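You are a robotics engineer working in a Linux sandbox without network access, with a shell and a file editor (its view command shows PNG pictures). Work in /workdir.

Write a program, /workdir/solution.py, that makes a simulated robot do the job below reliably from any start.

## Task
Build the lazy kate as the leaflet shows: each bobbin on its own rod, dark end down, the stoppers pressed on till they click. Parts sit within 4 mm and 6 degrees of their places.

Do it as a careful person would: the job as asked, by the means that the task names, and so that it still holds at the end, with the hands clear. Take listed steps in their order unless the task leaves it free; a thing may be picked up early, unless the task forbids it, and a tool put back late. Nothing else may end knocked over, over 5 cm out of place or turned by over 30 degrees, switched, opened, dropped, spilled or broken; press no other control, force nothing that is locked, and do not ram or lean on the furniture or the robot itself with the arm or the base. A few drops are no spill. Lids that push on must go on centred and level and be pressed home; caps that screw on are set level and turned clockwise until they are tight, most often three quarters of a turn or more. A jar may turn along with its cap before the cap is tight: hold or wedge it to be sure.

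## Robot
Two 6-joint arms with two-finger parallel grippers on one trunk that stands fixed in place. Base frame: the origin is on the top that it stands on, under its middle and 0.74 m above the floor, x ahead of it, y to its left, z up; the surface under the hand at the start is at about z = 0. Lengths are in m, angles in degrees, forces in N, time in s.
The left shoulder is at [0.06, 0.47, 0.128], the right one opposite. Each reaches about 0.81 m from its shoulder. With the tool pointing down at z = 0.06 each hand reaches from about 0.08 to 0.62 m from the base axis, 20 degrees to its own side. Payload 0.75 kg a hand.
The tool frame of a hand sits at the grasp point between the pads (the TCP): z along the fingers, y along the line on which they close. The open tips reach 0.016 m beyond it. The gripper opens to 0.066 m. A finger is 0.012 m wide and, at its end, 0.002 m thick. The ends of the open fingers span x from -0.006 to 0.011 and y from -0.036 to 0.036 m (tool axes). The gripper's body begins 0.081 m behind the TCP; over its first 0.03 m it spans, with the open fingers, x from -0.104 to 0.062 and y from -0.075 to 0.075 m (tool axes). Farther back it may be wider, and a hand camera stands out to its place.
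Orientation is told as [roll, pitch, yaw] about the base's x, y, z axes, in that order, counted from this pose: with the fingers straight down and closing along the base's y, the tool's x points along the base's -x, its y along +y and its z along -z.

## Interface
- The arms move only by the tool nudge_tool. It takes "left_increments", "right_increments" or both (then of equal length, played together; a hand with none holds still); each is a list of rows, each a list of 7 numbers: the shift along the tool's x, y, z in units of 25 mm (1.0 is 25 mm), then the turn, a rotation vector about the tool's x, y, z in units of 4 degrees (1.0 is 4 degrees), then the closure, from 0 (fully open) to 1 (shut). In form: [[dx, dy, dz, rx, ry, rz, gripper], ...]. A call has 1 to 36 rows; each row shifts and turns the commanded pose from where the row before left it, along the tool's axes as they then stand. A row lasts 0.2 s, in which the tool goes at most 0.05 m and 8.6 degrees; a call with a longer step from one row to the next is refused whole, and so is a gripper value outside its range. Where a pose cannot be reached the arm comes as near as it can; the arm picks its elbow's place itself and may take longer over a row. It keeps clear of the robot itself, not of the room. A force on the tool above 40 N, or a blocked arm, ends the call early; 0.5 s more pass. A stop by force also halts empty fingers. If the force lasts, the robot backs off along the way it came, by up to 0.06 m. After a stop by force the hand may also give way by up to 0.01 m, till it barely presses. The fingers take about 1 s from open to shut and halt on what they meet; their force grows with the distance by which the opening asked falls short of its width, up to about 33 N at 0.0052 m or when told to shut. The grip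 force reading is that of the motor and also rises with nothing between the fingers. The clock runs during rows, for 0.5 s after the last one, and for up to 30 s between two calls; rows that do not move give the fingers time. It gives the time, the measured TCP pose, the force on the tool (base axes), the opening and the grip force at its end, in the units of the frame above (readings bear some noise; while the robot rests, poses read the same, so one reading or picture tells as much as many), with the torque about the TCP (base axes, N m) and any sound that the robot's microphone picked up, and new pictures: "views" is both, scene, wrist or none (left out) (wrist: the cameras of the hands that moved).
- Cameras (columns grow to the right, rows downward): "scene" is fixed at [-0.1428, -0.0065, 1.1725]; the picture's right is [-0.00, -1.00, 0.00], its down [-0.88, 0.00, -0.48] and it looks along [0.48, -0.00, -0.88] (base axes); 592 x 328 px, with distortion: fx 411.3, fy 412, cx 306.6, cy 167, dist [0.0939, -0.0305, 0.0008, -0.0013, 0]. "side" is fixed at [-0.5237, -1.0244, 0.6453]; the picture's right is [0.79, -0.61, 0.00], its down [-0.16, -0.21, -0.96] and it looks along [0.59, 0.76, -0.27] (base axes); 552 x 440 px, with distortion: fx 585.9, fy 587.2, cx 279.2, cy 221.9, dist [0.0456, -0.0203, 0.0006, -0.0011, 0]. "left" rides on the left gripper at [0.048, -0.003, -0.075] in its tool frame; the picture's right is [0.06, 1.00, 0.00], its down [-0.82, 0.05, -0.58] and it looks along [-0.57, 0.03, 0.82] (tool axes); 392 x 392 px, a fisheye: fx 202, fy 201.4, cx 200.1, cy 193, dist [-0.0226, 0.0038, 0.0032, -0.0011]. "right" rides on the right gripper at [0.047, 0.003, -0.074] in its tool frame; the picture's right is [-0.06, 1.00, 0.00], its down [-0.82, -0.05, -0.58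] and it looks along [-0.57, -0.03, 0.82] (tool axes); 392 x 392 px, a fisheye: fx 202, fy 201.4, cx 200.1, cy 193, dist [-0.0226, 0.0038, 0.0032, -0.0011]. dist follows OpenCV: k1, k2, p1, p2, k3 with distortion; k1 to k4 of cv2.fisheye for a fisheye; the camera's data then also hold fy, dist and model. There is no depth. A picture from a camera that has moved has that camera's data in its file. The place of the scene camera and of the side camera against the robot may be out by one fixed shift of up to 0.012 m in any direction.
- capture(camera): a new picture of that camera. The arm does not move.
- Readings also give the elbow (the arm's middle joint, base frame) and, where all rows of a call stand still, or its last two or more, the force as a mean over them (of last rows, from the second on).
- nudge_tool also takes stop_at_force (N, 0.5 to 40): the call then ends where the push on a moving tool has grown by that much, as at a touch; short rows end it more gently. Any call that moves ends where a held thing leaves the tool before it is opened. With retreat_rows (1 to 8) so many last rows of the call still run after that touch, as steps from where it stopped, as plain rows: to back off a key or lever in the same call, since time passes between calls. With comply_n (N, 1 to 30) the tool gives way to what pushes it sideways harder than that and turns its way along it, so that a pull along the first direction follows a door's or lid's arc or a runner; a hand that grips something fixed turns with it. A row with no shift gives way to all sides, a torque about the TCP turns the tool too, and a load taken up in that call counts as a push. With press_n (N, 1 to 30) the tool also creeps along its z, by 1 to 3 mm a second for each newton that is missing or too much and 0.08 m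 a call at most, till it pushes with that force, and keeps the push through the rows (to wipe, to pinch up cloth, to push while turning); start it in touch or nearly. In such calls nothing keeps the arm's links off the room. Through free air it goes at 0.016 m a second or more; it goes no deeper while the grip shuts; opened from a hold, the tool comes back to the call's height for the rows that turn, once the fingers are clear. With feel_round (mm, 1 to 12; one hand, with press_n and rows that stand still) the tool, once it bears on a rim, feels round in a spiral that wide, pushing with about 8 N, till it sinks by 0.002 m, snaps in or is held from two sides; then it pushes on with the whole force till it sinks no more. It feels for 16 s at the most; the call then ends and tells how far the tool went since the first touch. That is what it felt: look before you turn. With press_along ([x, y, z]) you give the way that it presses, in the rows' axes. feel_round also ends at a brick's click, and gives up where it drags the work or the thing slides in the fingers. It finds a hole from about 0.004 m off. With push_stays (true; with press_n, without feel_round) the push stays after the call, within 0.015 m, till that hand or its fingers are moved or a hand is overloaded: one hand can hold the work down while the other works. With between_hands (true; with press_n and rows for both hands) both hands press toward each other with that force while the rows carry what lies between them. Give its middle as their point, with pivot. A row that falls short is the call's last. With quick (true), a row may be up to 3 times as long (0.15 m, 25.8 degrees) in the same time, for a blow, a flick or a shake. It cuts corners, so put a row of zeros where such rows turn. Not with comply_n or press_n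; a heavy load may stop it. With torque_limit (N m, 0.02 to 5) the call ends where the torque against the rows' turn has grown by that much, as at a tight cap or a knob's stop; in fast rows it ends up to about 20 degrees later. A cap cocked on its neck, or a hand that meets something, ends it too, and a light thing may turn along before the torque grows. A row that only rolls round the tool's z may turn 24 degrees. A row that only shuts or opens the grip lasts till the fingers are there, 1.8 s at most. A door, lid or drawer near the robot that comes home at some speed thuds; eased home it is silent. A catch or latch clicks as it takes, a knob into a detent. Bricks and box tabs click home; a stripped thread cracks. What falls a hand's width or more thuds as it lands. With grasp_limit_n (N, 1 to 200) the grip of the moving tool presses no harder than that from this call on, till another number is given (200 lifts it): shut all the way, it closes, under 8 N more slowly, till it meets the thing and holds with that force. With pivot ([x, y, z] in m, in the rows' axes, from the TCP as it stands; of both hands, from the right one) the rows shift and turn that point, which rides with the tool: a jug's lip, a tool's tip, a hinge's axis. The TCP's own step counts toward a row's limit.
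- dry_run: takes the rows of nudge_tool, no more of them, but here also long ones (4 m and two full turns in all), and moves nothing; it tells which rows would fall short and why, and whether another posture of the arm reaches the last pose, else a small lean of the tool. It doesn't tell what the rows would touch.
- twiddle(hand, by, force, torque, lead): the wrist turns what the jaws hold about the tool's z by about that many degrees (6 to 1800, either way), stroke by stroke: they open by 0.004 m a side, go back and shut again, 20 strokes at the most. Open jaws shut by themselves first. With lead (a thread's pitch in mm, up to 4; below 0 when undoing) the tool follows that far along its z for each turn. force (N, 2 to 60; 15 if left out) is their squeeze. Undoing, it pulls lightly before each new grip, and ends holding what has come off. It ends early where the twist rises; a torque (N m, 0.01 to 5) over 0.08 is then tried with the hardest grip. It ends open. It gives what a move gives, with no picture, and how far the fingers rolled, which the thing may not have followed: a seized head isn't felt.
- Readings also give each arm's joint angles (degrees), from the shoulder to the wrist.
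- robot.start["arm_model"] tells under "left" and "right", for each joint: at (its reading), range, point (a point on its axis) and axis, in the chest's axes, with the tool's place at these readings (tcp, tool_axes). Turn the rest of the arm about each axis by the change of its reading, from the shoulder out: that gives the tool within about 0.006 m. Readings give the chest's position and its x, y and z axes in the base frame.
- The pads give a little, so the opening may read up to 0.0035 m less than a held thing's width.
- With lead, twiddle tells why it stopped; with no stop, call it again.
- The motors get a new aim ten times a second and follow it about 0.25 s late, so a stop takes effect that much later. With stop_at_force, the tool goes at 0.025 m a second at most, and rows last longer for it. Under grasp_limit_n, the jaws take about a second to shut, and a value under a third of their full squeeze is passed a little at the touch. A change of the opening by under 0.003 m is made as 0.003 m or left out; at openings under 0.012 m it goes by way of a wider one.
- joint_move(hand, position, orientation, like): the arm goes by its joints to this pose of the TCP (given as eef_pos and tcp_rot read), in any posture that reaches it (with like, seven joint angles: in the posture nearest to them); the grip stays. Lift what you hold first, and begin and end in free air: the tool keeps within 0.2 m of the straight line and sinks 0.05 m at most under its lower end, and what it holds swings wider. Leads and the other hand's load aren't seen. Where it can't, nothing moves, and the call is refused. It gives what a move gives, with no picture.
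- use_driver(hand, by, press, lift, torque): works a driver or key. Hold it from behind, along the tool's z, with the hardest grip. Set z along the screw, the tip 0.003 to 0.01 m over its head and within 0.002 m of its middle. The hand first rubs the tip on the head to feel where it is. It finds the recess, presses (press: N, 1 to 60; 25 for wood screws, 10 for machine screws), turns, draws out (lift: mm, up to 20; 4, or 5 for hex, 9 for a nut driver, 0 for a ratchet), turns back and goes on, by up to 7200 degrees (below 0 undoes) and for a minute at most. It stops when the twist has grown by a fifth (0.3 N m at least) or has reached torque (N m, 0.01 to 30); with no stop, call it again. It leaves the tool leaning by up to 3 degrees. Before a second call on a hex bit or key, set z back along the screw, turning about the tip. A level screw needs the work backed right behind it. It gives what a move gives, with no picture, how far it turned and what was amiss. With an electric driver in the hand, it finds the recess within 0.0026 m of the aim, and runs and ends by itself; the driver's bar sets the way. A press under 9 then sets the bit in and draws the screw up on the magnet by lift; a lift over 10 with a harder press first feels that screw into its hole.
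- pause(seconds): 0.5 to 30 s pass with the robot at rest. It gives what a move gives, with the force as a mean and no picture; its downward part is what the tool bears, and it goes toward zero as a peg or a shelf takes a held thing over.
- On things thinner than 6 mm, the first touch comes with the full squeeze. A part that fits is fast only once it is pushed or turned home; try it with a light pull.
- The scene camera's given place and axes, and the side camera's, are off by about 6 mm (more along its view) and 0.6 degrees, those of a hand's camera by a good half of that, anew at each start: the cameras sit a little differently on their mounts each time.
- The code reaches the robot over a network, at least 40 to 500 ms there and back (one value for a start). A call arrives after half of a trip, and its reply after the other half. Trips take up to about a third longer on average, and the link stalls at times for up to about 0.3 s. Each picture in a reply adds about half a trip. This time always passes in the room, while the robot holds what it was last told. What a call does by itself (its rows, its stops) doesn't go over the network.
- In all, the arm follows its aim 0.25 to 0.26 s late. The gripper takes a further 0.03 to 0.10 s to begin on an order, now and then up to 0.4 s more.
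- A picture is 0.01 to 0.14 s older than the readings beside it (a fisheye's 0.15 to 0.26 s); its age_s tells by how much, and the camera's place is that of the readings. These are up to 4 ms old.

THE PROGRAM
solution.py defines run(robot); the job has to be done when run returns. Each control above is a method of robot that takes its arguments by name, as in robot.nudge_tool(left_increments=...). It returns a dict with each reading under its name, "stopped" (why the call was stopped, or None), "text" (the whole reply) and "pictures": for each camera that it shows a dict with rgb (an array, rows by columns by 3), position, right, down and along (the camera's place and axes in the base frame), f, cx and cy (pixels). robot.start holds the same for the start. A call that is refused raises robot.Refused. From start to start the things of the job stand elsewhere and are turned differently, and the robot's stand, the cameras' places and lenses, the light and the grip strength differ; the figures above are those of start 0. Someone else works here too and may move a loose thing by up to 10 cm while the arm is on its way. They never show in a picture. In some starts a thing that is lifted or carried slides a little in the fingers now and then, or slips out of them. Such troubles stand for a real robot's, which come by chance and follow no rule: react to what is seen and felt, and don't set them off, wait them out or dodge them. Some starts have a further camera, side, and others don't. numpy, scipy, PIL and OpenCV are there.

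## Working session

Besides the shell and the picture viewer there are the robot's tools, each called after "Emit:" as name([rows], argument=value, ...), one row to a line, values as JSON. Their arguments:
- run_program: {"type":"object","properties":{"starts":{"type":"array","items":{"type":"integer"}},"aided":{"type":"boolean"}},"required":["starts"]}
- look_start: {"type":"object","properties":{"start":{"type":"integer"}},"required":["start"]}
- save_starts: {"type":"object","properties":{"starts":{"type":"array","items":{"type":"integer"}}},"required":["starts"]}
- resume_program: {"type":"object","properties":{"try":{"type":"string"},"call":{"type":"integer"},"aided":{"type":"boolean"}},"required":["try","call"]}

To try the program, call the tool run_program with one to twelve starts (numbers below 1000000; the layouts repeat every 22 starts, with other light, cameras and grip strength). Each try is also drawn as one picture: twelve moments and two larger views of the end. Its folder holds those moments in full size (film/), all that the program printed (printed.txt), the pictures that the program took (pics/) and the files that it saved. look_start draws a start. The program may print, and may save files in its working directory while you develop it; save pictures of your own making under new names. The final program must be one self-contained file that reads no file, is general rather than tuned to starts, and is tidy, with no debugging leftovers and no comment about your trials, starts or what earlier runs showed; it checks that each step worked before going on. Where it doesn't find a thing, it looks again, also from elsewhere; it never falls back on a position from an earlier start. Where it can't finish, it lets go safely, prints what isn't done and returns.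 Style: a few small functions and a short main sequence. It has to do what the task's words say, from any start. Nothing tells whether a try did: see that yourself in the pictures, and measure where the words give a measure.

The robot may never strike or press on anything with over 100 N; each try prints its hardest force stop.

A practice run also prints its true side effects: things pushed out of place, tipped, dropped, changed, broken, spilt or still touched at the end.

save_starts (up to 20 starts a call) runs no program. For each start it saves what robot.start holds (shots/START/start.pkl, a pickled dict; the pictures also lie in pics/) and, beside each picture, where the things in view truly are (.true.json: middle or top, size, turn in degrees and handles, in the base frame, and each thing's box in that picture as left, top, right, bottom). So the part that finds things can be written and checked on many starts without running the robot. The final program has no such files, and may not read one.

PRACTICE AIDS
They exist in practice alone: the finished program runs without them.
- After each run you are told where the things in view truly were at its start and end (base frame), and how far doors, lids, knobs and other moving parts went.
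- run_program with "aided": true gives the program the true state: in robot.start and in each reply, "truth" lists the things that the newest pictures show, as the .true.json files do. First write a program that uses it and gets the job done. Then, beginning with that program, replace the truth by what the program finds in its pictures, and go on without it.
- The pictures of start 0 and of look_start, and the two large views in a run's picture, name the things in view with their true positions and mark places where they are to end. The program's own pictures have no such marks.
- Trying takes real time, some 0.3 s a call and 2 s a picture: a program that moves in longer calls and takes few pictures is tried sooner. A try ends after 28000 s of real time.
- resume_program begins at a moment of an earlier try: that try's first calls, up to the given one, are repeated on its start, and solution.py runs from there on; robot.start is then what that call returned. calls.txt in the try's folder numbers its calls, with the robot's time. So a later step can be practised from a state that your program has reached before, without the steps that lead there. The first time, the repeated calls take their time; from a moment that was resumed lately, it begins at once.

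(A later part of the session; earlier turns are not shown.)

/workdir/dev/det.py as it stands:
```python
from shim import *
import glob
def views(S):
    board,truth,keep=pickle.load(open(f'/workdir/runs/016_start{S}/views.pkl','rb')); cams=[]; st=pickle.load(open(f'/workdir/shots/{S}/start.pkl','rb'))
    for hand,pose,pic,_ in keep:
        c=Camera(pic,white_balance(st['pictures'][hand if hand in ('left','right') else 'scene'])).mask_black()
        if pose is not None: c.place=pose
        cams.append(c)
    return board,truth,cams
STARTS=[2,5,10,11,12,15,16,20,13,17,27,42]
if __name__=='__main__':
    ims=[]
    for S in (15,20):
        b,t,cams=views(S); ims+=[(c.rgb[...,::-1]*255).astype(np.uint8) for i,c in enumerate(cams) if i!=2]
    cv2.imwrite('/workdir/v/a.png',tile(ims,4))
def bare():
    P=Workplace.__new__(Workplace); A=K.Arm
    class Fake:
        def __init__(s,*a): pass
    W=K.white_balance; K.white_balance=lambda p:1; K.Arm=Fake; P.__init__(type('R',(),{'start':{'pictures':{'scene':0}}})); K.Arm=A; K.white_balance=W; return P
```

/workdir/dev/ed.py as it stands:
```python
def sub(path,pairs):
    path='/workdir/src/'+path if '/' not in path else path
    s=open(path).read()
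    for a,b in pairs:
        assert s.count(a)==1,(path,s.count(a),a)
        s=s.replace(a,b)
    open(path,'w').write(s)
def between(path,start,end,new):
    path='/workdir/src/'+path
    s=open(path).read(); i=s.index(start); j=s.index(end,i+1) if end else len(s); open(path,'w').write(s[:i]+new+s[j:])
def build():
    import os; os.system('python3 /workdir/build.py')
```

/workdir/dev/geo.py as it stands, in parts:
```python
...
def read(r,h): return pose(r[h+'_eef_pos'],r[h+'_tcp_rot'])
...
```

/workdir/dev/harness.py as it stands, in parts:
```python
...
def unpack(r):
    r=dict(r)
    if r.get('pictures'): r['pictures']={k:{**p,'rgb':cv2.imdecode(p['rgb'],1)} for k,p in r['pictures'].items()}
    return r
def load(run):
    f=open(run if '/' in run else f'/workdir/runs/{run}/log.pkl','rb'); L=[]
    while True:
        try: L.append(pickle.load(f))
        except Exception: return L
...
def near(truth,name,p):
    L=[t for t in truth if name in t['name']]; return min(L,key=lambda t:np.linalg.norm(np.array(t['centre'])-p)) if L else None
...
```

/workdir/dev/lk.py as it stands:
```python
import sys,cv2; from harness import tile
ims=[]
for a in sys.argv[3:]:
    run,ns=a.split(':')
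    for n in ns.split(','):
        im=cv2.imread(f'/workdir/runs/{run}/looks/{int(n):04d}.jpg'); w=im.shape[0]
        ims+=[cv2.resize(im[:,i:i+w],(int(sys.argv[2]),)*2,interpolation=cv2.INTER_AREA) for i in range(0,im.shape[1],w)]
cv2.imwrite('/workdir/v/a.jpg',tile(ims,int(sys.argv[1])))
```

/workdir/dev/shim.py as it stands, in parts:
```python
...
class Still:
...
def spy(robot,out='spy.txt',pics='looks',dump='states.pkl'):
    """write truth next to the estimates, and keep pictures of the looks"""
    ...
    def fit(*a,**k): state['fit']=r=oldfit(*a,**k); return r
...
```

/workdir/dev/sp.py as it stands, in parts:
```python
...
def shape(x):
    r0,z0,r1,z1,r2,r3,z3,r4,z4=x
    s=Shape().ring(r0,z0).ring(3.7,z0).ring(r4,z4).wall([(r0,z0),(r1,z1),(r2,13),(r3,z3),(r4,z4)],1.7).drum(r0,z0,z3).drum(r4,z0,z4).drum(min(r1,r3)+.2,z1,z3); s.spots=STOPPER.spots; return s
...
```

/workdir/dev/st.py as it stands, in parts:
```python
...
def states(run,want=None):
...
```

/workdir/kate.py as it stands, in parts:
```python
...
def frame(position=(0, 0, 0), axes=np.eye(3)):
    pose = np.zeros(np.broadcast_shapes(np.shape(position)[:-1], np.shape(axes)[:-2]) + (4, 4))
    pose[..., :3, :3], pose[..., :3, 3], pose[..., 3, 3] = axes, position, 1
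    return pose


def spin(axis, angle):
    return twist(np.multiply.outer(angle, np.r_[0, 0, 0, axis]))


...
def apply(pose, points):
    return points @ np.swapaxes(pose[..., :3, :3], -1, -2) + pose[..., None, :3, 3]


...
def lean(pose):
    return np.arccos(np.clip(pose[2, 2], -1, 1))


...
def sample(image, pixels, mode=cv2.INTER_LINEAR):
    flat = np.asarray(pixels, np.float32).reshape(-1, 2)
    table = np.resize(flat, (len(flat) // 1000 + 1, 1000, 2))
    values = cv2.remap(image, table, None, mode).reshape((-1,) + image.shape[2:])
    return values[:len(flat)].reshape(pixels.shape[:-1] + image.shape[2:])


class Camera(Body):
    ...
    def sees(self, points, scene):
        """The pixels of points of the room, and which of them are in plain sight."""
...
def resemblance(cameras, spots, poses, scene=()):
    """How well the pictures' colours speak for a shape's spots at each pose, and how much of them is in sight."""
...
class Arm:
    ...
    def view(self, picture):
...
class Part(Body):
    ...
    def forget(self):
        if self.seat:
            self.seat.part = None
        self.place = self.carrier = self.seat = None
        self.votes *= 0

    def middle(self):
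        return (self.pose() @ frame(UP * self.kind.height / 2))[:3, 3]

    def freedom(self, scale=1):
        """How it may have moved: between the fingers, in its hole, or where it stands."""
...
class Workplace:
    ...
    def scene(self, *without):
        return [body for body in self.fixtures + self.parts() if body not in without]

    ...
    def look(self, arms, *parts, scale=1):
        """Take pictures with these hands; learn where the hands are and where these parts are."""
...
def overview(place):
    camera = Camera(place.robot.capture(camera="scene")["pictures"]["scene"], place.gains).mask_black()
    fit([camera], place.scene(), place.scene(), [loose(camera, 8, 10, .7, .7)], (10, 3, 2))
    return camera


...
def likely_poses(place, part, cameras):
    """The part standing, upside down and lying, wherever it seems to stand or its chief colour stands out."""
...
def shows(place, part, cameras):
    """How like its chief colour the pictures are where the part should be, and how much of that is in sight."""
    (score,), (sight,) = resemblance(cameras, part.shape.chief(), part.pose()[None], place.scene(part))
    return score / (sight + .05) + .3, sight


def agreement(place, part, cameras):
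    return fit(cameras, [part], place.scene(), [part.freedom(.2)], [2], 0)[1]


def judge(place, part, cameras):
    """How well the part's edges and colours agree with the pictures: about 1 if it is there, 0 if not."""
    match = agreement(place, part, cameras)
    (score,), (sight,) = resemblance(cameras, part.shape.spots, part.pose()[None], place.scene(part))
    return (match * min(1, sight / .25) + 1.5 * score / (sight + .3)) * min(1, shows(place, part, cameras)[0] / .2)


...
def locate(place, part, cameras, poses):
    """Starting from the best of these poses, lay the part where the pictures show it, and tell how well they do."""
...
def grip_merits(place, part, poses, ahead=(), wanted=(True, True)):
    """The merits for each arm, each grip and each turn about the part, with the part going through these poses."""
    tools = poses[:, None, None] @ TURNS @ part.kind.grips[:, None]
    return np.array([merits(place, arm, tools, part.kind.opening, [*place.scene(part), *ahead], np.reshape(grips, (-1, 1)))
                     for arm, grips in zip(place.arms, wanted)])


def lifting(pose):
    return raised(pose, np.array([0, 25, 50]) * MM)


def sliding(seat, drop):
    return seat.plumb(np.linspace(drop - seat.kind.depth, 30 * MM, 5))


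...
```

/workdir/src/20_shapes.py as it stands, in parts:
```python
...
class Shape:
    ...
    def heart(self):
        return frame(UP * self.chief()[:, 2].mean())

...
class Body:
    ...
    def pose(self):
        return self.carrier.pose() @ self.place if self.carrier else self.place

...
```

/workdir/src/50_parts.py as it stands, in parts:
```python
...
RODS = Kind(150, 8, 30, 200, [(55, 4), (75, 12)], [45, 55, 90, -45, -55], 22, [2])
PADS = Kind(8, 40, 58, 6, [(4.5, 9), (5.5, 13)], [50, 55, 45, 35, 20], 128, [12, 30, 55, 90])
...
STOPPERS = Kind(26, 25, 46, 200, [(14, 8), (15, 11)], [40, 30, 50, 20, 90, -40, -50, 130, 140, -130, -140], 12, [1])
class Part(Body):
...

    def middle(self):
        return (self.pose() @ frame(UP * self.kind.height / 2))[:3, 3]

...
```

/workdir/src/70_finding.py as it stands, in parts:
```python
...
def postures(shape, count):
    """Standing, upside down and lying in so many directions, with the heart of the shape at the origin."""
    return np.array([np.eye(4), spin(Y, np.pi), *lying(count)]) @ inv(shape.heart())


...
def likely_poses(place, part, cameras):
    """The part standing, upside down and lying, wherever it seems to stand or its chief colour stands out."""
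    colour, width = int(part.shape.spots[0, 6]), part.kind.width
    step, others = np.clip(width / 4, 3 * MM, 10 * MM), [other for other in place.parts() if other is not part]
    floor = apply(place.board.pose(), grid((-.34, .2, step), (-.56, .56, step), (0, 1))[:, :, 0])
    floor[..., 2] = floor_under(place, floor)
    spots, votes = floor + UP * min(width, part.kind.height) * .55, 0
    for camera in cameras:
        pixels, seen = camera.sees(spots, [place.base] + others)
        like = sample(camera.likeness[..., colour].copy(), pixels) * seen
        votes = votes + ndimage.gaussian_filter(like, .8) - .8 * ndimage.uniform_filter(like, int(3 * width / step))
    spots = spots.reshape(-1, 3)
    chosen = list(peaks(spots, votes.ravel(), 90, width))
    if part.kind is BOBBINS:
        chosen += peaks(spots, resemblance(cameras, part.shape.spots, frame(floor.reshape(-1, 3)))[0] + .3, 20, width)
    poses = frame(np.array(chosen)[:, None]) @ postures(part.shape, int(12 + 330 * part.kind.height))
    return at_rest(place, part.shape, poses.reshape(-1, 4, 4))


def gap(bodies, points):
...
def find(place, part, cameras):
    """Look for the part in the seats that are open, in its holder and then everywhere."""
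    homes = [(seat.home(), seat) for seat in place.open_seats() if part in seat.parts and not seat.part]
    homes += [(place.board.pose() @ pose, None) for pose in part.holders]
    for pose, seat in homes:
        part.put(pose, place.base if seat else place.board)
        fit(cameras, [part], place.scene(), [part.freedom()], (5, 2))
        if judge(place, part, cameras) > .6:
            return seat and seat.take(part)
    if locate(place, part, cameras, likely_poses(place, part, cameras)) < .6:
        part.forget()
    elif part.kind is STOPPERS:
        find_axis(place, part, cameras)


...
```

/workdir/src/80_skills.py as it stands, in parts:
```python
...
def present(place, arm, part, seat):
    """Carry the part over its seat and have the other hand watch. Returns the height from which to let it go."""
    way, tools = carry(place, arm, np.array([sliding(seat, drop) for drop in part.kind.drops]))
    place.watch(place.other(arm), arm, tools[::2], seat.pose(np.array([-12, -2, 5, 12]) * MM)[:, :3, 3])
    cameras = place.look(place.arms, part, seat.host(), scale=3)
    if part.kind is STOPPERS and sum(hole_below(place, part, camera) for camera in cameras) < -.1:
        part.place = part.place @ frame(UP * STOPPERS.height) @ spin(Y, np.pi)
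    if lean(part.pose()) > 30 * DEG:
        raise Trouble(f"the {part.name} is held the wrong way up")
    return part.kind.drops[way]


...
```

```bash
cd /workdir; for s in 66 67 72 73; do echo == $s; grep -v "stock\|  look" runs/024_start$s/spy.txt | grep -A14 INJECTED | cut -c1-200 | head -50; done
```

```text
== 66
[129 320s] TROUBLE in carry INJECTED drop of rod
[133 328s] SURVEY
[143 353s]   judge -0.38 shows 0.30 0.00
[143 353s]   judge -0.64 shows 0.30 0.00
[143 353s]   locate 0.84 rod l71.1/71 e[-3.7  2.7 -0.5]
[143 353s]   found rod l71.1/71 e[-3.7  2.7 -0.5]; felt pad l0.0/0 e[-4.   3.5 -0. ]; felt pad l0.0/0 e[-3.5  3.5 -0. ]; felt pad l0.0/0 e[-3.1  3.5 -0. ]; grey bobbin l0.3/0 e[-100.6   13.4    0.4]; 
[144 353s] PICK rod left [334. 164.  39.] grip 45 az 121 tilt 27 least 1
[146 365s]   judge 0.76 shows 0.54 0.21
[148 368s]   judge 0.80 shows 0.51 0.20
[150 371s]   judge 0.72 shows 0.53 0.21
[159 393s]   width 0.0068
[159 393s] INSERT the left rod
[160 401s]   way 0 az -80
[177 435s] SEATED ([0.325, 0.105, 0.092], 0, [0.017, 0.167]) False
[178 435s] PICK felt pad left [271. 261.  21.] grip 55 az -0 tilt 55 least 1
--
[266 656s] TROUBLE in carry INJECTED drop of pad
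[270 664s] SURVEY
[280 690s]   judge -0.02 shows 0.01 1.36
[280 690s]   judge -0.04 shows 0.02 1.05
[280 690s]   locate 1.31 felt pad l179.3/0 e[-3.2  3.1 -0.6]
[280 690s]   found felt pad l179.3/0 e[-3.2  3.1 -0.6]; grey bobbin l0.3/0 e[-100.6   13.4    0.4]; teal bobbin l1.3/0 e[-6.6  3.7 -0.3]; orange bobbin l0.2/0 e[-6.2  2.4  0.5]; stopper l0.1/0 e[-4.4 
[281 690s] TROUBLE in next_move no part for the left felt pad is found or can be reached
[283 698s] SURVEY
[286 700s]   found felt pad l179.3/0 e[-3.2  3.1 -0.6]; grey bobbin l0.3/0 e[-100.6   13.4    0.4]; teal bobbin l1.3/0 e[-6.6  3.7 -0.3]; orange bobbin l0.2/0 e[-6.2  2.4  0.5]; stopper l0.1/0 e[-4.4 
[287 700s] TROUBLE in next_move no part for the left felt pad is found or can be reached
[289 707s] SURVEY
[292 709s]   found felt pad l179.3/0 e[-3.2  3.1 -0.6]; grey bobbin l0.3/0 e[-100.6   13.4    0.4]; teal bobbin l1.3/0 e[-6.6  3.7 -0.3]; orange bobbin l0.2/0 e[-6.2  2.4  0.5]; stopper l0.1/0 e[-4.4 
[293 709s] TROUBLE in next_move no part for the left felt pad is found or can be reached
[295 717s] SURVEY
[298 719s]   found felt pad l179.3/0 e[-3.2  3.1 -0.6]; grey bobbin l0.3/0 e[-100.6   13.4    0.4]; teal bobbin l1.3/0 e[-6.6  3.7 -0.3]; orange bobbin l0.2/0 e[-6.2  2.4  0.5]; stopper l0.1/0 e[-4.4 
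== 67
[103 254s] TROUBLE in carry INJECTED drop of rod
[107 261s] SURVEY
[117 290s]   judge -0.28 shows 0.30 0.00
[117 290s]   judge -0.33 shows 0.30 0.00
[117 290s]   locate 0.28 rod l105.7/106 e[27.3 13.1  0.6]
[123 312s]   judge -0.32 shows 0.30 0.00
[123 312s]   judge -0.35 shows 0.30 0.00
[123 312s]   locate 0.43 rod l106.0/106 e[25.9 13.   0.7]
[129 342s]   judge -0.31 shows 0.30 0.00
[129 342s]   judge -0.35 shows 0.30 0.00
[129 342s]   locate 0.27 rod l94.5/106 e[23.2 -5.3 12.6]
[135 364s]   judge -0.32 shows 0.30 0.00
[135 364s]   judge -0.34 shows 0.30 0.00
[135 364s]   locate 0.05 rod l94.1/106 e[19.2 -3.8 13.2]
[141 389s]   judge -0.35 shows 0.30 0.00
== 72
[125 333s] TROUBLE in carry INJECTED drop of rod
[129 342s] SURVEY
[139 373s]   judge -0.31 shows 0.30 0.00
[139 373s]   judge -0.37 shows 0.30 0.00
[139 373s]   locate 0.04 rod l88.6/106 e[-7.4 -4.8 18.5]
[145 397s]   judge -0.33 shows 0.30 0.00
[145 397s]   judge -0.34 shows 0.30 0.00
[145 397s]   locate 0.03 rod l104.6/106 e[-122.4   -9.9    6.3]
[151 428s]   judge -0.36 shows 0.30 0.00
[151 428s]   judge -0.34 shows 0.30 0.00
[151 428s]   locate 0.02 rod l103.7/106 e[-120.7  -10.     4.9]
[157 451s]   judge -0.37 shows 0.30 0.00
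[157 451s]   judge -0.37 shows 0.30 0.00
[157 451s]   locate 0.21 rod l96.0/106 e[-125.1  -21.     6.6]
[163 479s]   judge -0.26 shows 0.30 0.00
== 73
[110 290s] TROUBLE in carry INJECTED drop of rod
[114 299s] SURVEY
[124 330s]   judge -0.35 shows 0.30 0.00
[124 330s]   judge -0.39 shows 0.30 0.00
[124 330s]   locate 0.71 rod l91.4/91 e[13.6  7.3  1.7]
[124 330s]   found rod l91.4/91 e[13.6  7.3  1.7]; felt pad l0.0/0 e[11.9  8.  -0. ]; felt pad l0.0/0 e[12.3  8.  -0. ]; felt pad l0.0/0 e[12.6  8.  -0. ]; grey bobbin l0.1/0 e[9.7 8.2 0.6]; teal bobb
[125 330s] TROUBLE in next_move no part for the left rod is found or can be reached
[127 339s] SURVEY
[130 341s]   found rod l91.4/91 e[13.6  7.3  1.7]; felt pad l0.0/0 e[11.9  8.  -0. ]; felt pad l0.0/0 e[12.3  8.  -0. ]; felt pad l0.0/0 e[12.6  8.  -0. ]; grey bobbin l0.1/0 e[9.7 8.2 0.6]; teal bobb
[131 341s] TROUBLE in next_move no part for the left rod is found or can be reached
[133 350s] SURVEY
[136 352s]   found rod l91.4/91 e[13.6  7.3  1.7]; felt pad l0.0/0 e[11.9  8.  -0. ]; felt pad l0.0/0 e[12.3  8.  -0. ]; felt pad l0.0/0 e[12.6  8.  -0. ]; grey bobbin l0.1/0 e[9.7 8.2 0.6]; teal bobb
[137 352s] TROUBLE in next_move no part for the left rod is found or can be reached
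[139 360s] SURVEY
[142 363s]   found rod l91.4/91 e[13.6  7.3  1.7]; felt pad l0.0/0 e[11.9  8.  -0. ]; felt pad l0.0/0 e[12.3  8.  -0. ]; felt pad l0.0/0 e[12.6  8.  -0. ]; grey bobbin l0.1/0 e[9.7 8.2 0.6]; teal bobb
```

View /workdir/runs/024_start67/film.png

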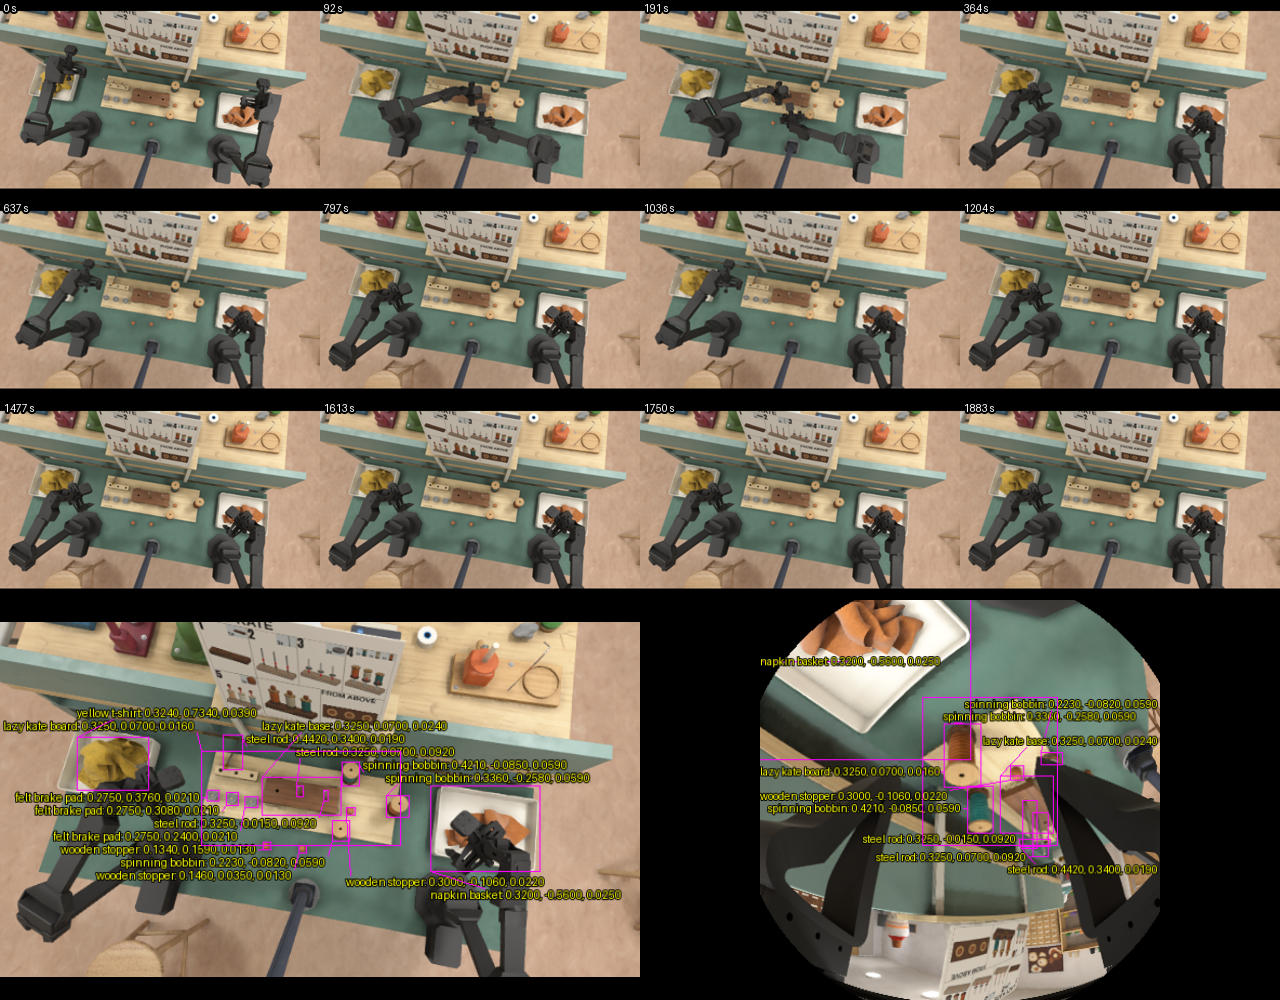

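```bash
cd /workdir/dev; cat st.py; cat m5.py; cat harness.py | head -90
```

```text
"""load the states dumped before each look"""
from shim import *
def states(run,want=None):
    f=open(f'/workdir/runs/{run}/states.pkl','rb')
    while True:
        try: n,P,arms,parts,k,pics,truth=pickle.load(f)
        except EOFError: return
        if want and not want(n): continue
        P.board.shape,P.base.shape=BOARD,BASE
        for o in (P,*P.arms): o.__dict__.setdefault('gains',1)
        for p in P.kit: p.shape={'rod':ROD,'felt pad':PAD,'stopper':STOPPER}.get(p.name) or bobbin_shape(p.name.split()[0]); p.votes=np.zeros(18); p.kind={'rod':RODS,'felt pad':PADS,'stopper':STOPPERS}.get(p.name,BOBBINS)
        shots={a:unpack({'pictures':p})['pictures'][a.hand] for a,p in zip(P.arms,pics) if p}
        yield n,P,arms,parts,k,shots,truth
from st import *
run=sys.argv[1]; ns=eval(sys.argv[2]); ims=[]
class R: n=0;time=0
for n,P,arms,parts,k,shots,truth in states(run,lambda n:n in ns):
    P.board.shape=BOARD; Arm.camera=lambda a:a.view(shots[a])
    t=time.time(); cams=P.look(arms,*parts,**eval(sys.argv[3]) if sys.argv[3:] else k)
    tr=near(truth,parts[0].name.split()[-1],parts[0].middle())
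    print(n,'%.1fs'%(time.time()-t),parts[0].name,(parts[0].middle()-tr['centre'])*1e3,'lean %.1f/%s'%(lean(parts[0].pose())/DEG,tr['tilt']),'agree %.2f'%agreement(P,parts[0],cams))
    ims+=[show(c,P.scene(),P.scene(),1.5,str(n)) for c in cams]
cv2.imwrite('/workdir/v/a.jpg',tile(ims[:4],2))
"""logging proxy, replay and drawing for development"""
import sys,pickle,re,time,os; sys.path[:0]=['/workdir','/workdir/dev']
import numpy as np,cv2
np.set_printoptions(precision=1,suppress=True,linewidth=200)
def pack(r):
    r=dict(r)
    if r.get('pictures'): r['pictures']={k:{**p,'rgb':cv2.imencode('.png',np.asarray(p['rgb']),[cv2.IMWRITE_PNG_COMPRESSION,1])[1]} for k,p in r['pictures'].items()}
    return r
def unpack(r):
    r=dict(r)
    if r.get('pictures'): r['pictures']={k:{**p,'rgb':cv2.imdecode(p['rgb'],1)} for k,p in r['pictures'].items()}
    return r
def load(run):
    f=open(run if '/' in run else f'/workdir/runs/{run}/log.pkl','rb'); L=[]
    while True:
        try: L.append(pickle.load(f))
        except Exception: return L
class End(BaseException): pass
class Refused(Exception): pass
class Proxy:
    """logs to log.pkl; the first `upto` calls come from the log of run `past`"""
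    def __init__(s,robot=None,past=None,upto=10**9):
        s.robot=robot; s.wall=[]; s.n=0; s.past=load(past)[:upto+1] if past else []; s.Refused=robot.Refused if robot else Refused
        s.start=unpack(s.past[0][2]) if past else robot.start; s.truth=s.start.get('truth',[]); s.time=0
        s.f=open('log.pkl','wb') if robot else None; s.write('start',{},s.start); s.on_live=None
    def write(s,*e):
        if s.f: pickle.dump((e[0],e[1],pack(e[2]) if isinstance(e[2],dict) else e[2]),s.f); s.f.flush()
    def __getattr__(s,name):
        def call(**k):
            s.n+=1
            if s.n<len(s.past):
                nm,k0,r=s.past[s.n]
                if nm!=name or set(k0)!=set(k): print('REPLAY DIVERGES at',s.n,nm,list(k0),name,list(k)); raise End()
                k=k0; r=unpack(r) if isinstance(r,dict) else r
            elif not s.robot: raise End()
            else:
                t=time.time()
                try: r=getattr(s.robot,name)(**k); s.wall.append((time.time()-t,r.get('time',s.time)-s.time,len(r.get('pictures') or ())))
                except s.robot.Refused as e: r=str(e)
            s.write(name,k,r)
            if isinstance(r,str): print('REFUSED',name,r[:200]); raise s.Refused(r)
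            if r.get('truth'): s.truth=r['truth']
            s.time=r.get('time',s.time); return r
        return call
def said(text): return [l for l in text.split('\n') if l and not re.match(r'(left|right)_|time|chest|(left|right) joints',l)]
def near(truth,name,p):
    L=[t for t in truth if name in t['name']]; return min(L,key=lambda t:np.linalg.norm(np.array(t['centre'])-p)) if L else None
def brief(t): return t and (t['centre'],t['tilt'],t['foot_top_z'])
def tile(ims,n):
    H=max(i.shape[0] for i in ims);W=max(i.shape[1] for i in ims)
    ims=[cv2.copyMakeBorder(np.ascontiguousarray(i),0,H-i.shape[0],0,W-i.shape[1],0) for i in ims]
    while len(ims)%n: ims.append(ims[0]*0)
    return np.vstack([np.hstack(ims[i:i+n]) for i in range(0,len(ims),n)])
def show(cam,bodies,scene,s=2,text='',col=(0,0,255),extra=()):
    import kate as K
    im=cv2.resize((255*cam.rgb[...,::-1]**.8).astype(np.uint8),None,fx=s,fy=s,interpolation=cv2.INTER_CUBIC)
    items=[]
    for b in bodies:
        P=K.apply(b.pose(),b.shape.outline((K.inv(b.pose())@cam.pose())[:3,3])[0]); u,ok=cam.sees(P,scene); items.append((u[ok],col))
    for P,c in extra: items.append((cam.pixels(K.apply(K.inv(cam.pose()),P)),c))
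    for U,c in items:
        for u in U:
            if np.all(np.abs(u)<2000): cv2.circle(im,tuple(int(round(x*16)) for x in (u+0.5)*s-0.5),int(6*s),c,-1,cv2.LINE_AA,4)
    cv2.putText(im,text,(3,14),0,.5,(0,255,255),1); return im
def timing(p):
    W=np.array(p.wall); c=np.linalg.lstsq(np.c_[np.ones(len(W)),W[:,1:]],W[:,0],rcond=None)[0]; print('wall %.0f s: per call %.2f, per sim s %.2f, per picture %.2f; pictures %d'%(W[:,0].sum(),*c,W[:,2].sum()))
```

```bash
cd /workdir/dev; cat > t1.py <<'E'
from st import *
n,P,arms,parts,k,shots,truth=next(states('024_start66',lambda n:n>=284))
pad=[p for p in P.kit if p.kind is PADS and not p.seat][0]; seat=[s for s in P.steps[1] if not s.part][0]
print(P.board.place[:3,3],pad.pose(), inv(P.board.pose())@pad.pose())
np.set_printoptions(precision=2)
for least in (1,.35,.01,-1):
    P.least=least
    here=grip_merits(P,pad,lifting(pad.pose())).max(2)
    print(least,'here',here[0])
    for d in PADS.drops: print('   there',d,grip_merits(P,pad,sliding(seat,d)).max(2)[0])
E
OMP_NUM_THREADS=1 timeout 200 python3 t1.py
```

```text
[0.3 0.  0. ] [[-1.   0.1  0.   0.3]
 [ 0.1  1.   0.   0.3]
 [-0.   0.  -1.   0. ]
 [ 0.   0.   0.   1. ]] [[-1.   0.1  0.  -0.1]
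 [ 0.1  1.   0.   0.3]
 [-0.   0.  -1.   0. ]
 [ 0.   0.   0.   1. ]]
1 here [-inf -inf -inf -inf -inf -inf -inf -inf -inf -inf]
   there 0.012 [1.33 2.01 0.8  -inf -inf 1.8  2.01 1.28 -inf -inf]
   there 0.03 [2.05 2.02 1.96 1.37 -inf 2.05 2.02 2.1  1.85 -inf]
   there 0.055 [2.06 2.04 2.14 2.38 -inf 2.07 2.04 2.15 2.45 1.35]
   there 0.09 [2.13 2.06 2.27 2.46 2.48 2.13 2.06 2.27 2.46 2.48]
0.35 here [-inf -inf -inf -inf -inf -inf -inf -inf -inf -inf]
   there 0.012 [1.33 2.01 0.8  -inf -inf 1.8  2.01 1.28 0.29 -inf]
   there 0.03 [2.05 2.02 1.96 1.37 -inf 2.05 2.02 2.1  1.85 -inf]
   there 0.055 [2.06 2.04 2.14 2.38 0.92 2.07 2.04 2.15 2.45 1.35]
   there 0.09 [2.13 2.06 2.27 2.46 2.48 2.13 2.06 2.27 2.46 2.48]
0.01 here [-inf -inf -inf -inf -inf -inf -inf -inf -inf -inf]
   there 0.012 [1.33 2.01 0.8  -inf -inf 1.8  2.01 1.28 0.29 -inf]
   there 0.03 [2.05 2.02 1.96 1.37 -inf 2.05 2.02 2.1  1.85 0.05]
   there 0.055 [2.06 2.04 2.14 2.38 0.92 2.07 2.04 2.15 2.45 1.35]
   there 0.09 [2.13 2.06 2.27 2.46 2.48 2.13 2.06 2.27 2.46 2.48]
-1 here [-inf -inf -inf -inf -inf -inf -inf -inf -inf -inf]
   there 0.012 [ 1.33  2.01  0.8  -0.19 -0.46  1.8   2.01  1.28  0.29 -0.06]
   there 0.03 [ 2.05  2.02  1.96  1.37 -0.14  2.05  2.02  2.1   1.85  0.05]
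   there 0.055 [2.06 2.04 2.14 2.38 0.92 2.07 2.04 2.15 2.45 1.35]
   there 0.09 [2.13 2.06 2.27 2.46 2.48 2.13 2.06 2.27 2.46 2.48]
```

```bash
cd /workdir/dev; ls ../runs/024_start67/looks | sed -n '38,62p' | tr '\n' ' '; ls ../runs/024_start72/looks | sed -n '45,66p' | tr '\n' ' '; cat det9.py
```

```text
0134.jpg 0137.jpg 0140.jpg 0146.jpg 0149.jpg 0152.jpg 0155.jpg 0158.jpg 0161.jpg 0164.jpg 0167.jpg 0170.jpg 0173.jpg 0176.jpg 0182.jpg 0185.jpg 0188.jpg 0191.jpg 0194.jpg 0197.jpg 0200.jpg 0203.jpg 0206.jpg 0209.jpg 0212.jpg 0153.jpg 0156.jpg 0159.jpg 0162.jpg 0168.jpg 0171.jpg 0174.jpg 0177.jpg 0180.jpg 0183.jpg 0186.jpg 0189.jpg 0192.jpg 0195.jpg 0198.jpg 0204.jpg 0207.jpg 0210.jpg 0213.jpg 0216.jpg 0219.jpg 0222.jpg from det import *
use=[0,1,2,3,6]
if os.environ.get('COL'): K.COLOURS.update(eval(os.environ['COL']))
for S in map(int,sys.argv[1:]):
    P=bare(); b,truth,cams=views(S); P.board.place=b
    fit([cams[2]],P.scene(),P.scene(),[loose(cams[2],8,10,.7,.7)],(10,3,2)); cs=[cams[i] for i in use]; out=''
    for p in P.kit[6:]+[Part('stopper',STOPPERS,STOPPER),Part('felt pad',PADS,PAD),Part('rod',RODS,ROD)]:
        m=locate(P,p,cs,likely_poses(P,p,cs))
        if p not in P.kit: out+=' false %s %.2f'%(p.name[:2],m); continue
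        if p.kind is STOPPERS: find_axis(P,p,cs)
        tr=near(truth,p.name.split()[-1],p.middle()); e=norm(p.middle()-tr['centre'])*1e3
        out+=' %s %.2f%s'%(p.name[:2],m,'BAD(%d,%d/%d)'%(e,lean(p.pose())/DEG,tr['tilt']) if e>4 or abs(lean(p.pose())/DEG-tr['tilt'])>6 else '')
        if m<.6: p.place=None
    print(S,out,flush=True)
```

```bash
cd /workdir/dev; python3 lk.py 3 500 024_start67:0110,0119,0131 024_start72:0132,0141,0153 2>&1 | tail -2; ls ../runs/024_start67/looks | sed -n '28,38p' | tr '\n' ' '; ls ../runs/024_start72/looks | sed -n '36,46p' | tr '\n' ' '
```

```text
0097.jpg 0100.jpg 0110.jpg 0113.jpg 0116.jpg 0119.jpg 0122.jpg 0125.jpg 0128.jpg 0131.jpg 0134.jpg 0119.jpg 0122.jpg 0132.jpg 0135.jpg 0138.jpg 0141.jpg 0144.jpg 0147.jpg 0150.jpg 0153.jpg 0156.jpg 
```

View /workdir/v/a.jpg

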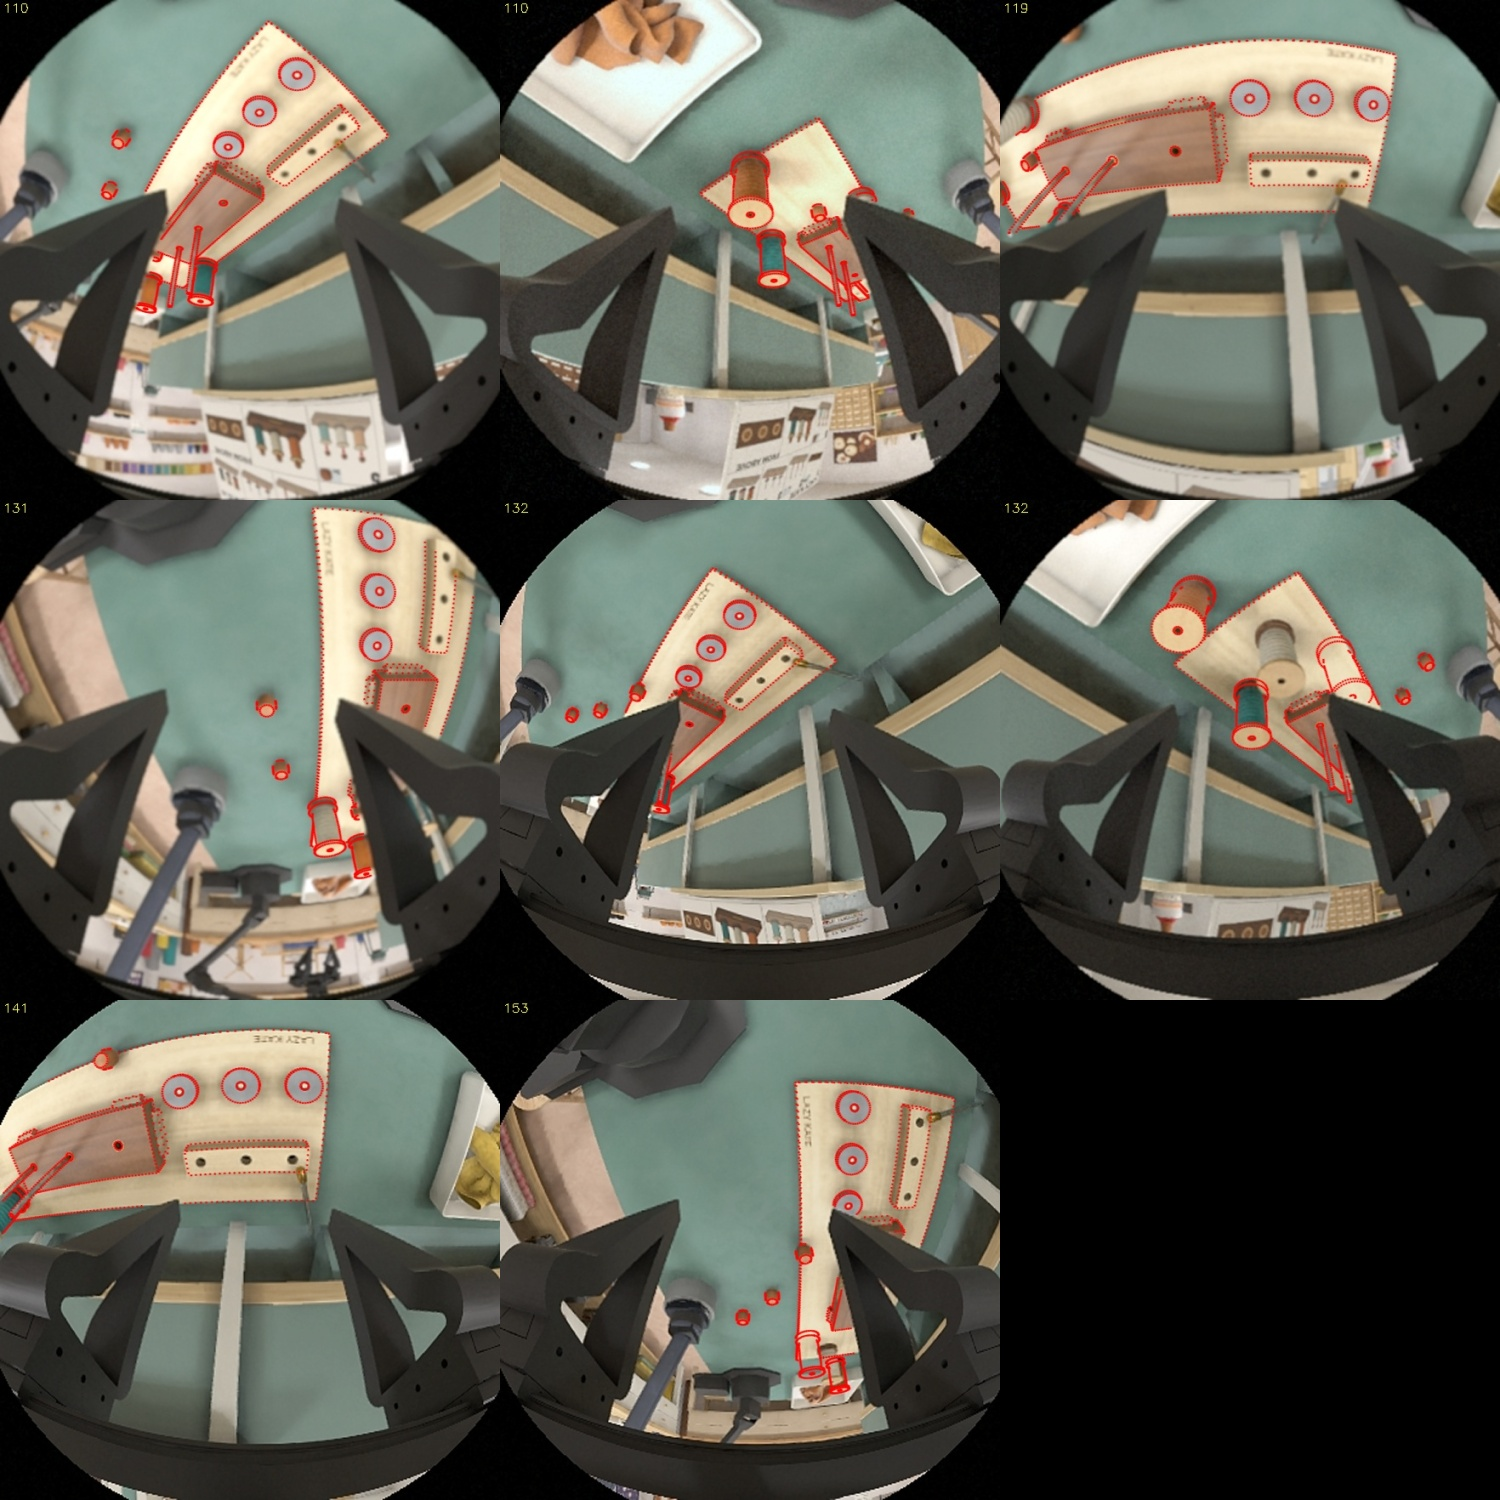

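```bash
cd /workdir/dev; cat > rodcache.py <<'E'
from st import *
out={}
for run,first in (('024_start66',136),('024_start67',110),('024_start72',132),('024_start73',117),('024_start70',None)):
    S=open(f'/workdir/runs/{run}/spy.txt').read().split('\n'); i=[k for k,l in enumerate(S) if 'INJECTED drop of rod' in l][0]; n0=int(S[i][1:].split()[0])
    cams=[]; cnt=0
    for n,P,arms,parts,k,shots,truth in states(run,lambda n:n>n0):
        if parts or cnt>=(3 if run[-2:] in('66','73') else 11): break
        Arm.camera=lambda a:a.view(shots[a]); cams+=P.look(arms); cnt+=1; last=P,truth
        if cnt==1:
            L=load(run); r=next(e[2] for e in L[n:] if e[0]=='capture'); del L
            class R: capture=staticmethod(lambda camera:unpack(r))
            P.robot=R; cams.append(overview(P)); P.robot=None
    for c in cams: c.carrier=None
    P,truth=last
    for a in P.arms: a.reply=None
    out[run]=(P,truth,cams); print(run,len(cams))
pickle.dump(out,open('/tmp/rods.pkl','wb'))
E
cat > t2.py <<'E'
from st import *
D=pickle.load(open('/tmp/rods.pkl','rb'))
for run,(P,truth,cams) in D.items():
    rod=[p for p in P.kit if p.kind.tall and p.name=='rod' and not p.seat and p.carrier is None][0]
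    for p in P.kit: p.kind={'rod':RODS,'felt pad':PADS,'stopper':STOPPERS}.get(p.name,BOBBINS)
    rod.shape=ROD; out=''
    for n in (5,7,13):
        if n>len(cams): break
        rod.forget(); t=time.time(); m=locate(P,rod,cams[:n],likely_poses(P,rod,cams[:n]))
        tr=near(truth,'rod',rod.middle()); d=P.board.place[:3,3]-(.325,.02+.05*(P.board.place[1,3]>.045),0)
        out+=' | %d: %.2f e%.0f l%.0f/%s (%.2f %.2f) %.0fs'%(n,m,norm(rod.middle()-d-tr['centre'])*1e3,lean(rod.pose())/DEG,tr['tilt'],agreement(P,rod,cams[:n]),shows(P,rod,cams[:n])[0],time.time()-t)
    print(run[-2:],out,flush=True)
E
export OMP_NUM_THREADS=1; ulimit -v 3000000; timeout 500 python3 rodcache.py && timeout 300 python3 t2.py
```

```text
024_start66 5
024_start67 13
024_start72 13
024_start73 5
024_start70 13
66  | 5: 0.76 e2 l72/71 (0.62 0.36) 4s
67  | 5: 0.13 e17 l91/106 (0.31 0.26) 4s | 7: 0.45 e2 l106/106 (0.44 0.35) 4s | 13: 0.52 e2 l106/106 (0.46 0.38) 7s
72  | 5: 0.10 e131 l98/106 (0.18 0.38) 4s | 7: 0.02 e124 l105/106 (0.30 0.04) 4s | 13: 0.47 e2 l104/106 (0.51 0.54) 7s
73  | 5: 0.72 e3 l92/91 (0.70 0.16) 4s
70  | 5: 0.01 e486 l167/0 (0.19 0.15) 3s | 7: -0.02 e119 l101/0 (0.11 0.04) 4s | 13: -0.03 e550 l149/0 (0.23 0.09) 7s
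```

```bash
cd /workdir/dev; cat > e1.py <<'E'
from ed import *
sub('70_finding.py',[("""    poses = frame(np.array(chosen)[:, None]) @ postures(part.shape, int(12 + 330 * part.kind.height))
""","""    poses = frame(np.array(chosen)[:, None]) @ postures(part.shape, int(12 + 330 * part.kind.height))
    if part.kind is RODS:
        poses = poses @ spin(Y, RANDOM.normal(size=poses.shape[:2]) * 12 * DEG)
"""),
("""likely_poses(place, part, cameras)) < .6:
        part.forget()
""","""likely_poses(place, part, cameras)) < (.35 if part.kind is RODS else .6):
        part.forget()
    elif part.kind is PADS and lean(part.pose()) > 90 * DEG:
        part.flip()
""")])
sub('50_parts.py',[("""    def middle(self):""","""    def flip(self):
        self.place = self.place @ frame(UP * self.kind.height) @ spin(Y, np.pi)

    def middle(self):""")])
sub('80_skills.py',[("part.place = part.place @ frame(UP * STOPPERS.height) @ spin(Y, np.pi)","part.flip()")])
build()
E
python3 e1.py; export OMP_NUM_THREADS=1; ulimit -v 3000000; (timeout 300 python3 t2.py; timeout 300 python3 t2.py) & timeout 500 python3 det9.py 2 5 10 11 12 15 16 20 13 17 27 42; wait
```

```text
66  | 5: 0.88 e3 l68/71 (0.66 0.36) 3s
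67  | 5: 0.28 e3 l106/106 (0.43 0.26) 4s | 7: 0.43 e2 l106/106 (0.43 0.35) 4s | 13: 0.54 e2 l106/106 (0.47 0.36) 7s
2  gr 1.19 te 1.02 or 1.19 st 1.07 st 1.05 st 1.03 false st 0.26 false fe 0.40 false ro 0.11
72  | 5: -0.01 e148 l91/106 (0.19 0.05) 3s | 7: -0.01 e145 l92/106 (0.16 0.03) 4s | 13: 0.16 e37 l74/106 (0.25 0.52) 7s
73  | 5: 0.68 e3 l93/91 (0.71 0.15) 4s
5  gr 1.04 te 1.05 or 1.08 st 1.07 st 1.02 st 1.12 false st 0.16 false fe 0.49 false ro -8.78
70  | 5: 0.06 e481 l167/0 (0.30 0.15) 3s | 7: -0.02 e489 l155/0 (0.08 0.12) 4s | 13: -0.02 e472 l123/0 (0.06 0.04) 7s
66  | 5: 0.88 e3 l68/71 (0.66 0.36) 4s
10  gr 0.97 te 0.89 or 1.13 st 0.99 st 1.13 st 1.02 false st 0.22 false fe 0.33 false ro -0.05
67  | 5: 0.28 e3 l106/106 (0.43 0.26) 4s | 7: 0.43 e2 l106/106 (0.43 0.35) 4s | 13: 0.54 e2 l106/106 (0.47 0.36) 8s
11  gr 1.06 te 1.01 or 1.13 st 1.09 st 1.07 st 1.11 false st 0.30 false fe 0.67 false ro 0.06
72  | 5: -0.01 e148 l91/106 (0.19 0.05) 4s | 7: -0.01 e145 l92/106 (0.16 0.03) 4s | 13: 0.16 e37 l74/106 (0.25 0.52) 8s
73  | 5: 0.68 e3 l93/91 (0.71 0.15) 4s
12  gr 0.94 te 1.25 or 1.13 st 1.09 st 1.18 st 0.92 false st -8.07 false fe 0.49 false ro -0.03
70  | 5: 0.06 e481 l167/0 (0.30 0.15) 3s | 7: -0.02 e489 l155/0 (0.08 0.12) 4s | 13: -0.02 e472 l123/0 (0.06 0.04) 7s
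15  gr 0.90 te 1.22 or 1.26 st 1.24 st 1.11 st 1.10 false st 0.15 false fe 0.38 false ro 0.02
16  gr 0.98 te 0.92 or 1.02 st 1.11 st 1.01 st 1.01 false st 0.11 false fe 0.56 false ro 0.10
20  gr 0.94 te 1.10 or 1.17 st 1.09 st 1.01 st 1.02 false st -0.03 false fe 0.41 false ro -0.07
13  gr 1.28 te 1.04 or 1.22 st 1.07 st 1.01 st 0.95 false st -0.00 false fe 0.70 false ro 0.05
17  gr 0.85 te 1.06 or 1.07 st 1.05 st 0.97 st 1.01 false st 0.24 false fe 0.42 false ro -9.00
27  gr 1.01 te 1.01 or 1.07 st 1.05 st 1.03 st 1.02 false st 0.14 false fe 0.40 false ro 0.03Traceback (most recent call last):
  File "/workdir/dev/det9.py", line 5, in <module>
    P=bare(); b,truth,cams=views(S); P.board.place=b
                           ~~~~~^^^
  File "/workdir/dev/det.py", line 4, in views
    board,truth,keep=pickle.load(open(f'/workdir/runs/016_start{S}/views.pkl','rb')); cams=[]; st=pickle.load(open(f'/workdir/shots/{S}/start.pkl','rb'))
                                                                                                              ~~~~^^^^^^^^^^^^^^^^^^^^^^^^^^^^^^^^^^^^^^
FileNotFoundError: [Errno 2] No such file or directory: '/workdir/shots/42/start.pkl'
```

```bash
cd /workdir/dev; cat > t3.py <<'E'
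from st import *
np.set_printoptions(precision=2)
D=pickle.load(open('/tmp/rods.pkl','rb'))
for run in ('024_start72','024_start67'):
    P,truth,cams=D[run]
    rod=[p for p in P.kit if p.kind.tall and p.name=='rod' and not p.seat and p.carrier is None][0]
    for p in P.kit: p.kind={'rod':RODS,'felt pad':PADS,'stopper':STOPPERS}.get(p.name,BOBBINS)
    rod.shape=ROD; rod.forget()
    d=P.board.place[:3,3]-(.325,.02+.05*(P.board.place[1,3]>.045),0)
    tr=[t for t in truth if 'rod' in t['name'] and t['tilt']>50][0]; c=np.array(tr['centre'])+d
    best=None
    for h in range(-40,41,8):
        pose=frame(c)@spin(UP,h*DEG)@spin(Y,tr['tilt']*DEG)@frame(-UP*.075); rod.put(pose); fit(cams,[rod],P.scene(),[rod.freedom(3)],(7,3,2)); j=judge(P,rod,cams)
        if best is None or j>best[0]: best=j,rod.place
    true=best[1]; print(run,'judge',best[0]); rod.forget()
    for n in (7,13):
        poses=likely_poses(P,rod,cams[:n]); sc=resemblance(cams[:n],ROD.spots,poses)[0]
        dh=norm((poses@ROD.heart())[:,:3,3]-(true@ROD.heart())[:3,3],axis=1); nearby=(dh<.01)&(poses[:,:3,2]@true[:3,2]>.97)
        print(n,'closest heart %.0f'%(dh.min()*1e3),'near',nearby.sum(),'best near',sc[nearby].max(initial=-9),'top',np.sort(sc)[-5:],'true',resemblance(cams[:n],ROD.spots,true[None]))
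    for cam in cams:
        px,seen=cam.sees(apply(true,np.array([[0,0,z] for z in (.01,.04,.07,.1,.13)])),[]); 
        if seen.all(): print('  ',sample(cam.colours,px).round(2).tolist())
E
export OMP_NUM_THREADS=1; ulimit -v 3000000; timeout 300 python3 t3.py | sed 's/\(\.[0-9][0-9]\)[0-9]*/\1/g'
```

```text
024_start72 judge 0.47
7 closest heart 1 near 17 best near -0.16 top [-0.08 -0.06 -0.06 -0.05 -0.04] true (array([-0.07]), array([1.31]))
13 closest heart 1 near 11 best near -0.22 top [-0.13 -0.11 -0.1  -0.09 -0.06] true (array([-0.15]), array([2.38]))
   [[-0.74, 0.20, 0.58], [-1.07, 0.12, 0.23], [-1.20, 0.02, 0.18], [-1.11, -0.05, 0.11], [-1.14, -0.10, 0.07]]
   [[-1.25, 0.20, 0.51], [-1.27, 0.02, 0.20], [-1.44, -0.07, 0.18], [-1.53, -0.23, 0.11], [-1.39, -0.18, 0.09]]
   [[-1.0, 0.21, 0.75], [-1.03, 0.10, 0.18], [-1.09, 0.01, 0.14], [-1.16, -0.07, 0.09], [-1.20, -0.07, 0.10]]
   [[-1.23, 0.28, 0.76], [-1.05, 0.03, 0.20], [-1.14, -0.11, 0.10], [-1.25, -0.15, 0.07], [-1.20, -0.10, 0.07]]
   [[-0.68, 0.18, 0.50], [-1.25, 0.07, 0.21], [-1.34, -0.01, 0.12], [-1.36, -0.09, 0.11], [-1.33, -0.10, 0.10]]
024_start67 judge 0.52
7 closest heart 1 near 15 best near -0.12 top [-0.1  -0.1  -0.09 -0.08 -0.03] true (array([0.01]), array([1.48]))
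13 closest heart 1 near 13 best near -0.08 top [-0.16 -0.16 -0.12 -0.08 -0.07] true (array([0.16]), array([2.46]))
   [[-0.93, 0.23, 0.68], [-0.89, 0.07, 0.18], [-0.86, 0.01, 0.10], [-1.10, -0.0, 0.12], [-1.01, -0.05, 0.10]]
   [[-0.81, 0.15, 0.38], [-0.80, 0.05, 0.20], [-0.57, 0.05, 0.10], [-1.12, -0.05, 0.20], [-1.02, -0.02, 0.11]]
   [[-1.10, 0.23, 0.61], [-1.08, 0.10, 0.27], [-1.25, 0.01, 0.18], [-1.35, -0.09, 0.15], [-1.40, -0.00, 0.17]]
   [[-1.02, 0.20, 0.49], [-0.80, 0.03, 0.18], [-1.12, -0.00, 0.18], [-0.92, 0.03, 0.14], [-1.35, -0.01, 0.12]]
   [[-0.97, 0.25, 0.66], [-0.91, 0.09, 0.20], [-1.03, -0.00, 0.12], [-1.08, -0.05, 0.10], [-1.12, -0.10, 0.07]]
   [[-0.89, 0.25, 0.73], [-0.74, 0.05, 0.14], [-0.93, 0.02, 0.11], [-1.00, -0.00, 0.10], [-1.08, -0.09, 0.07]]
```

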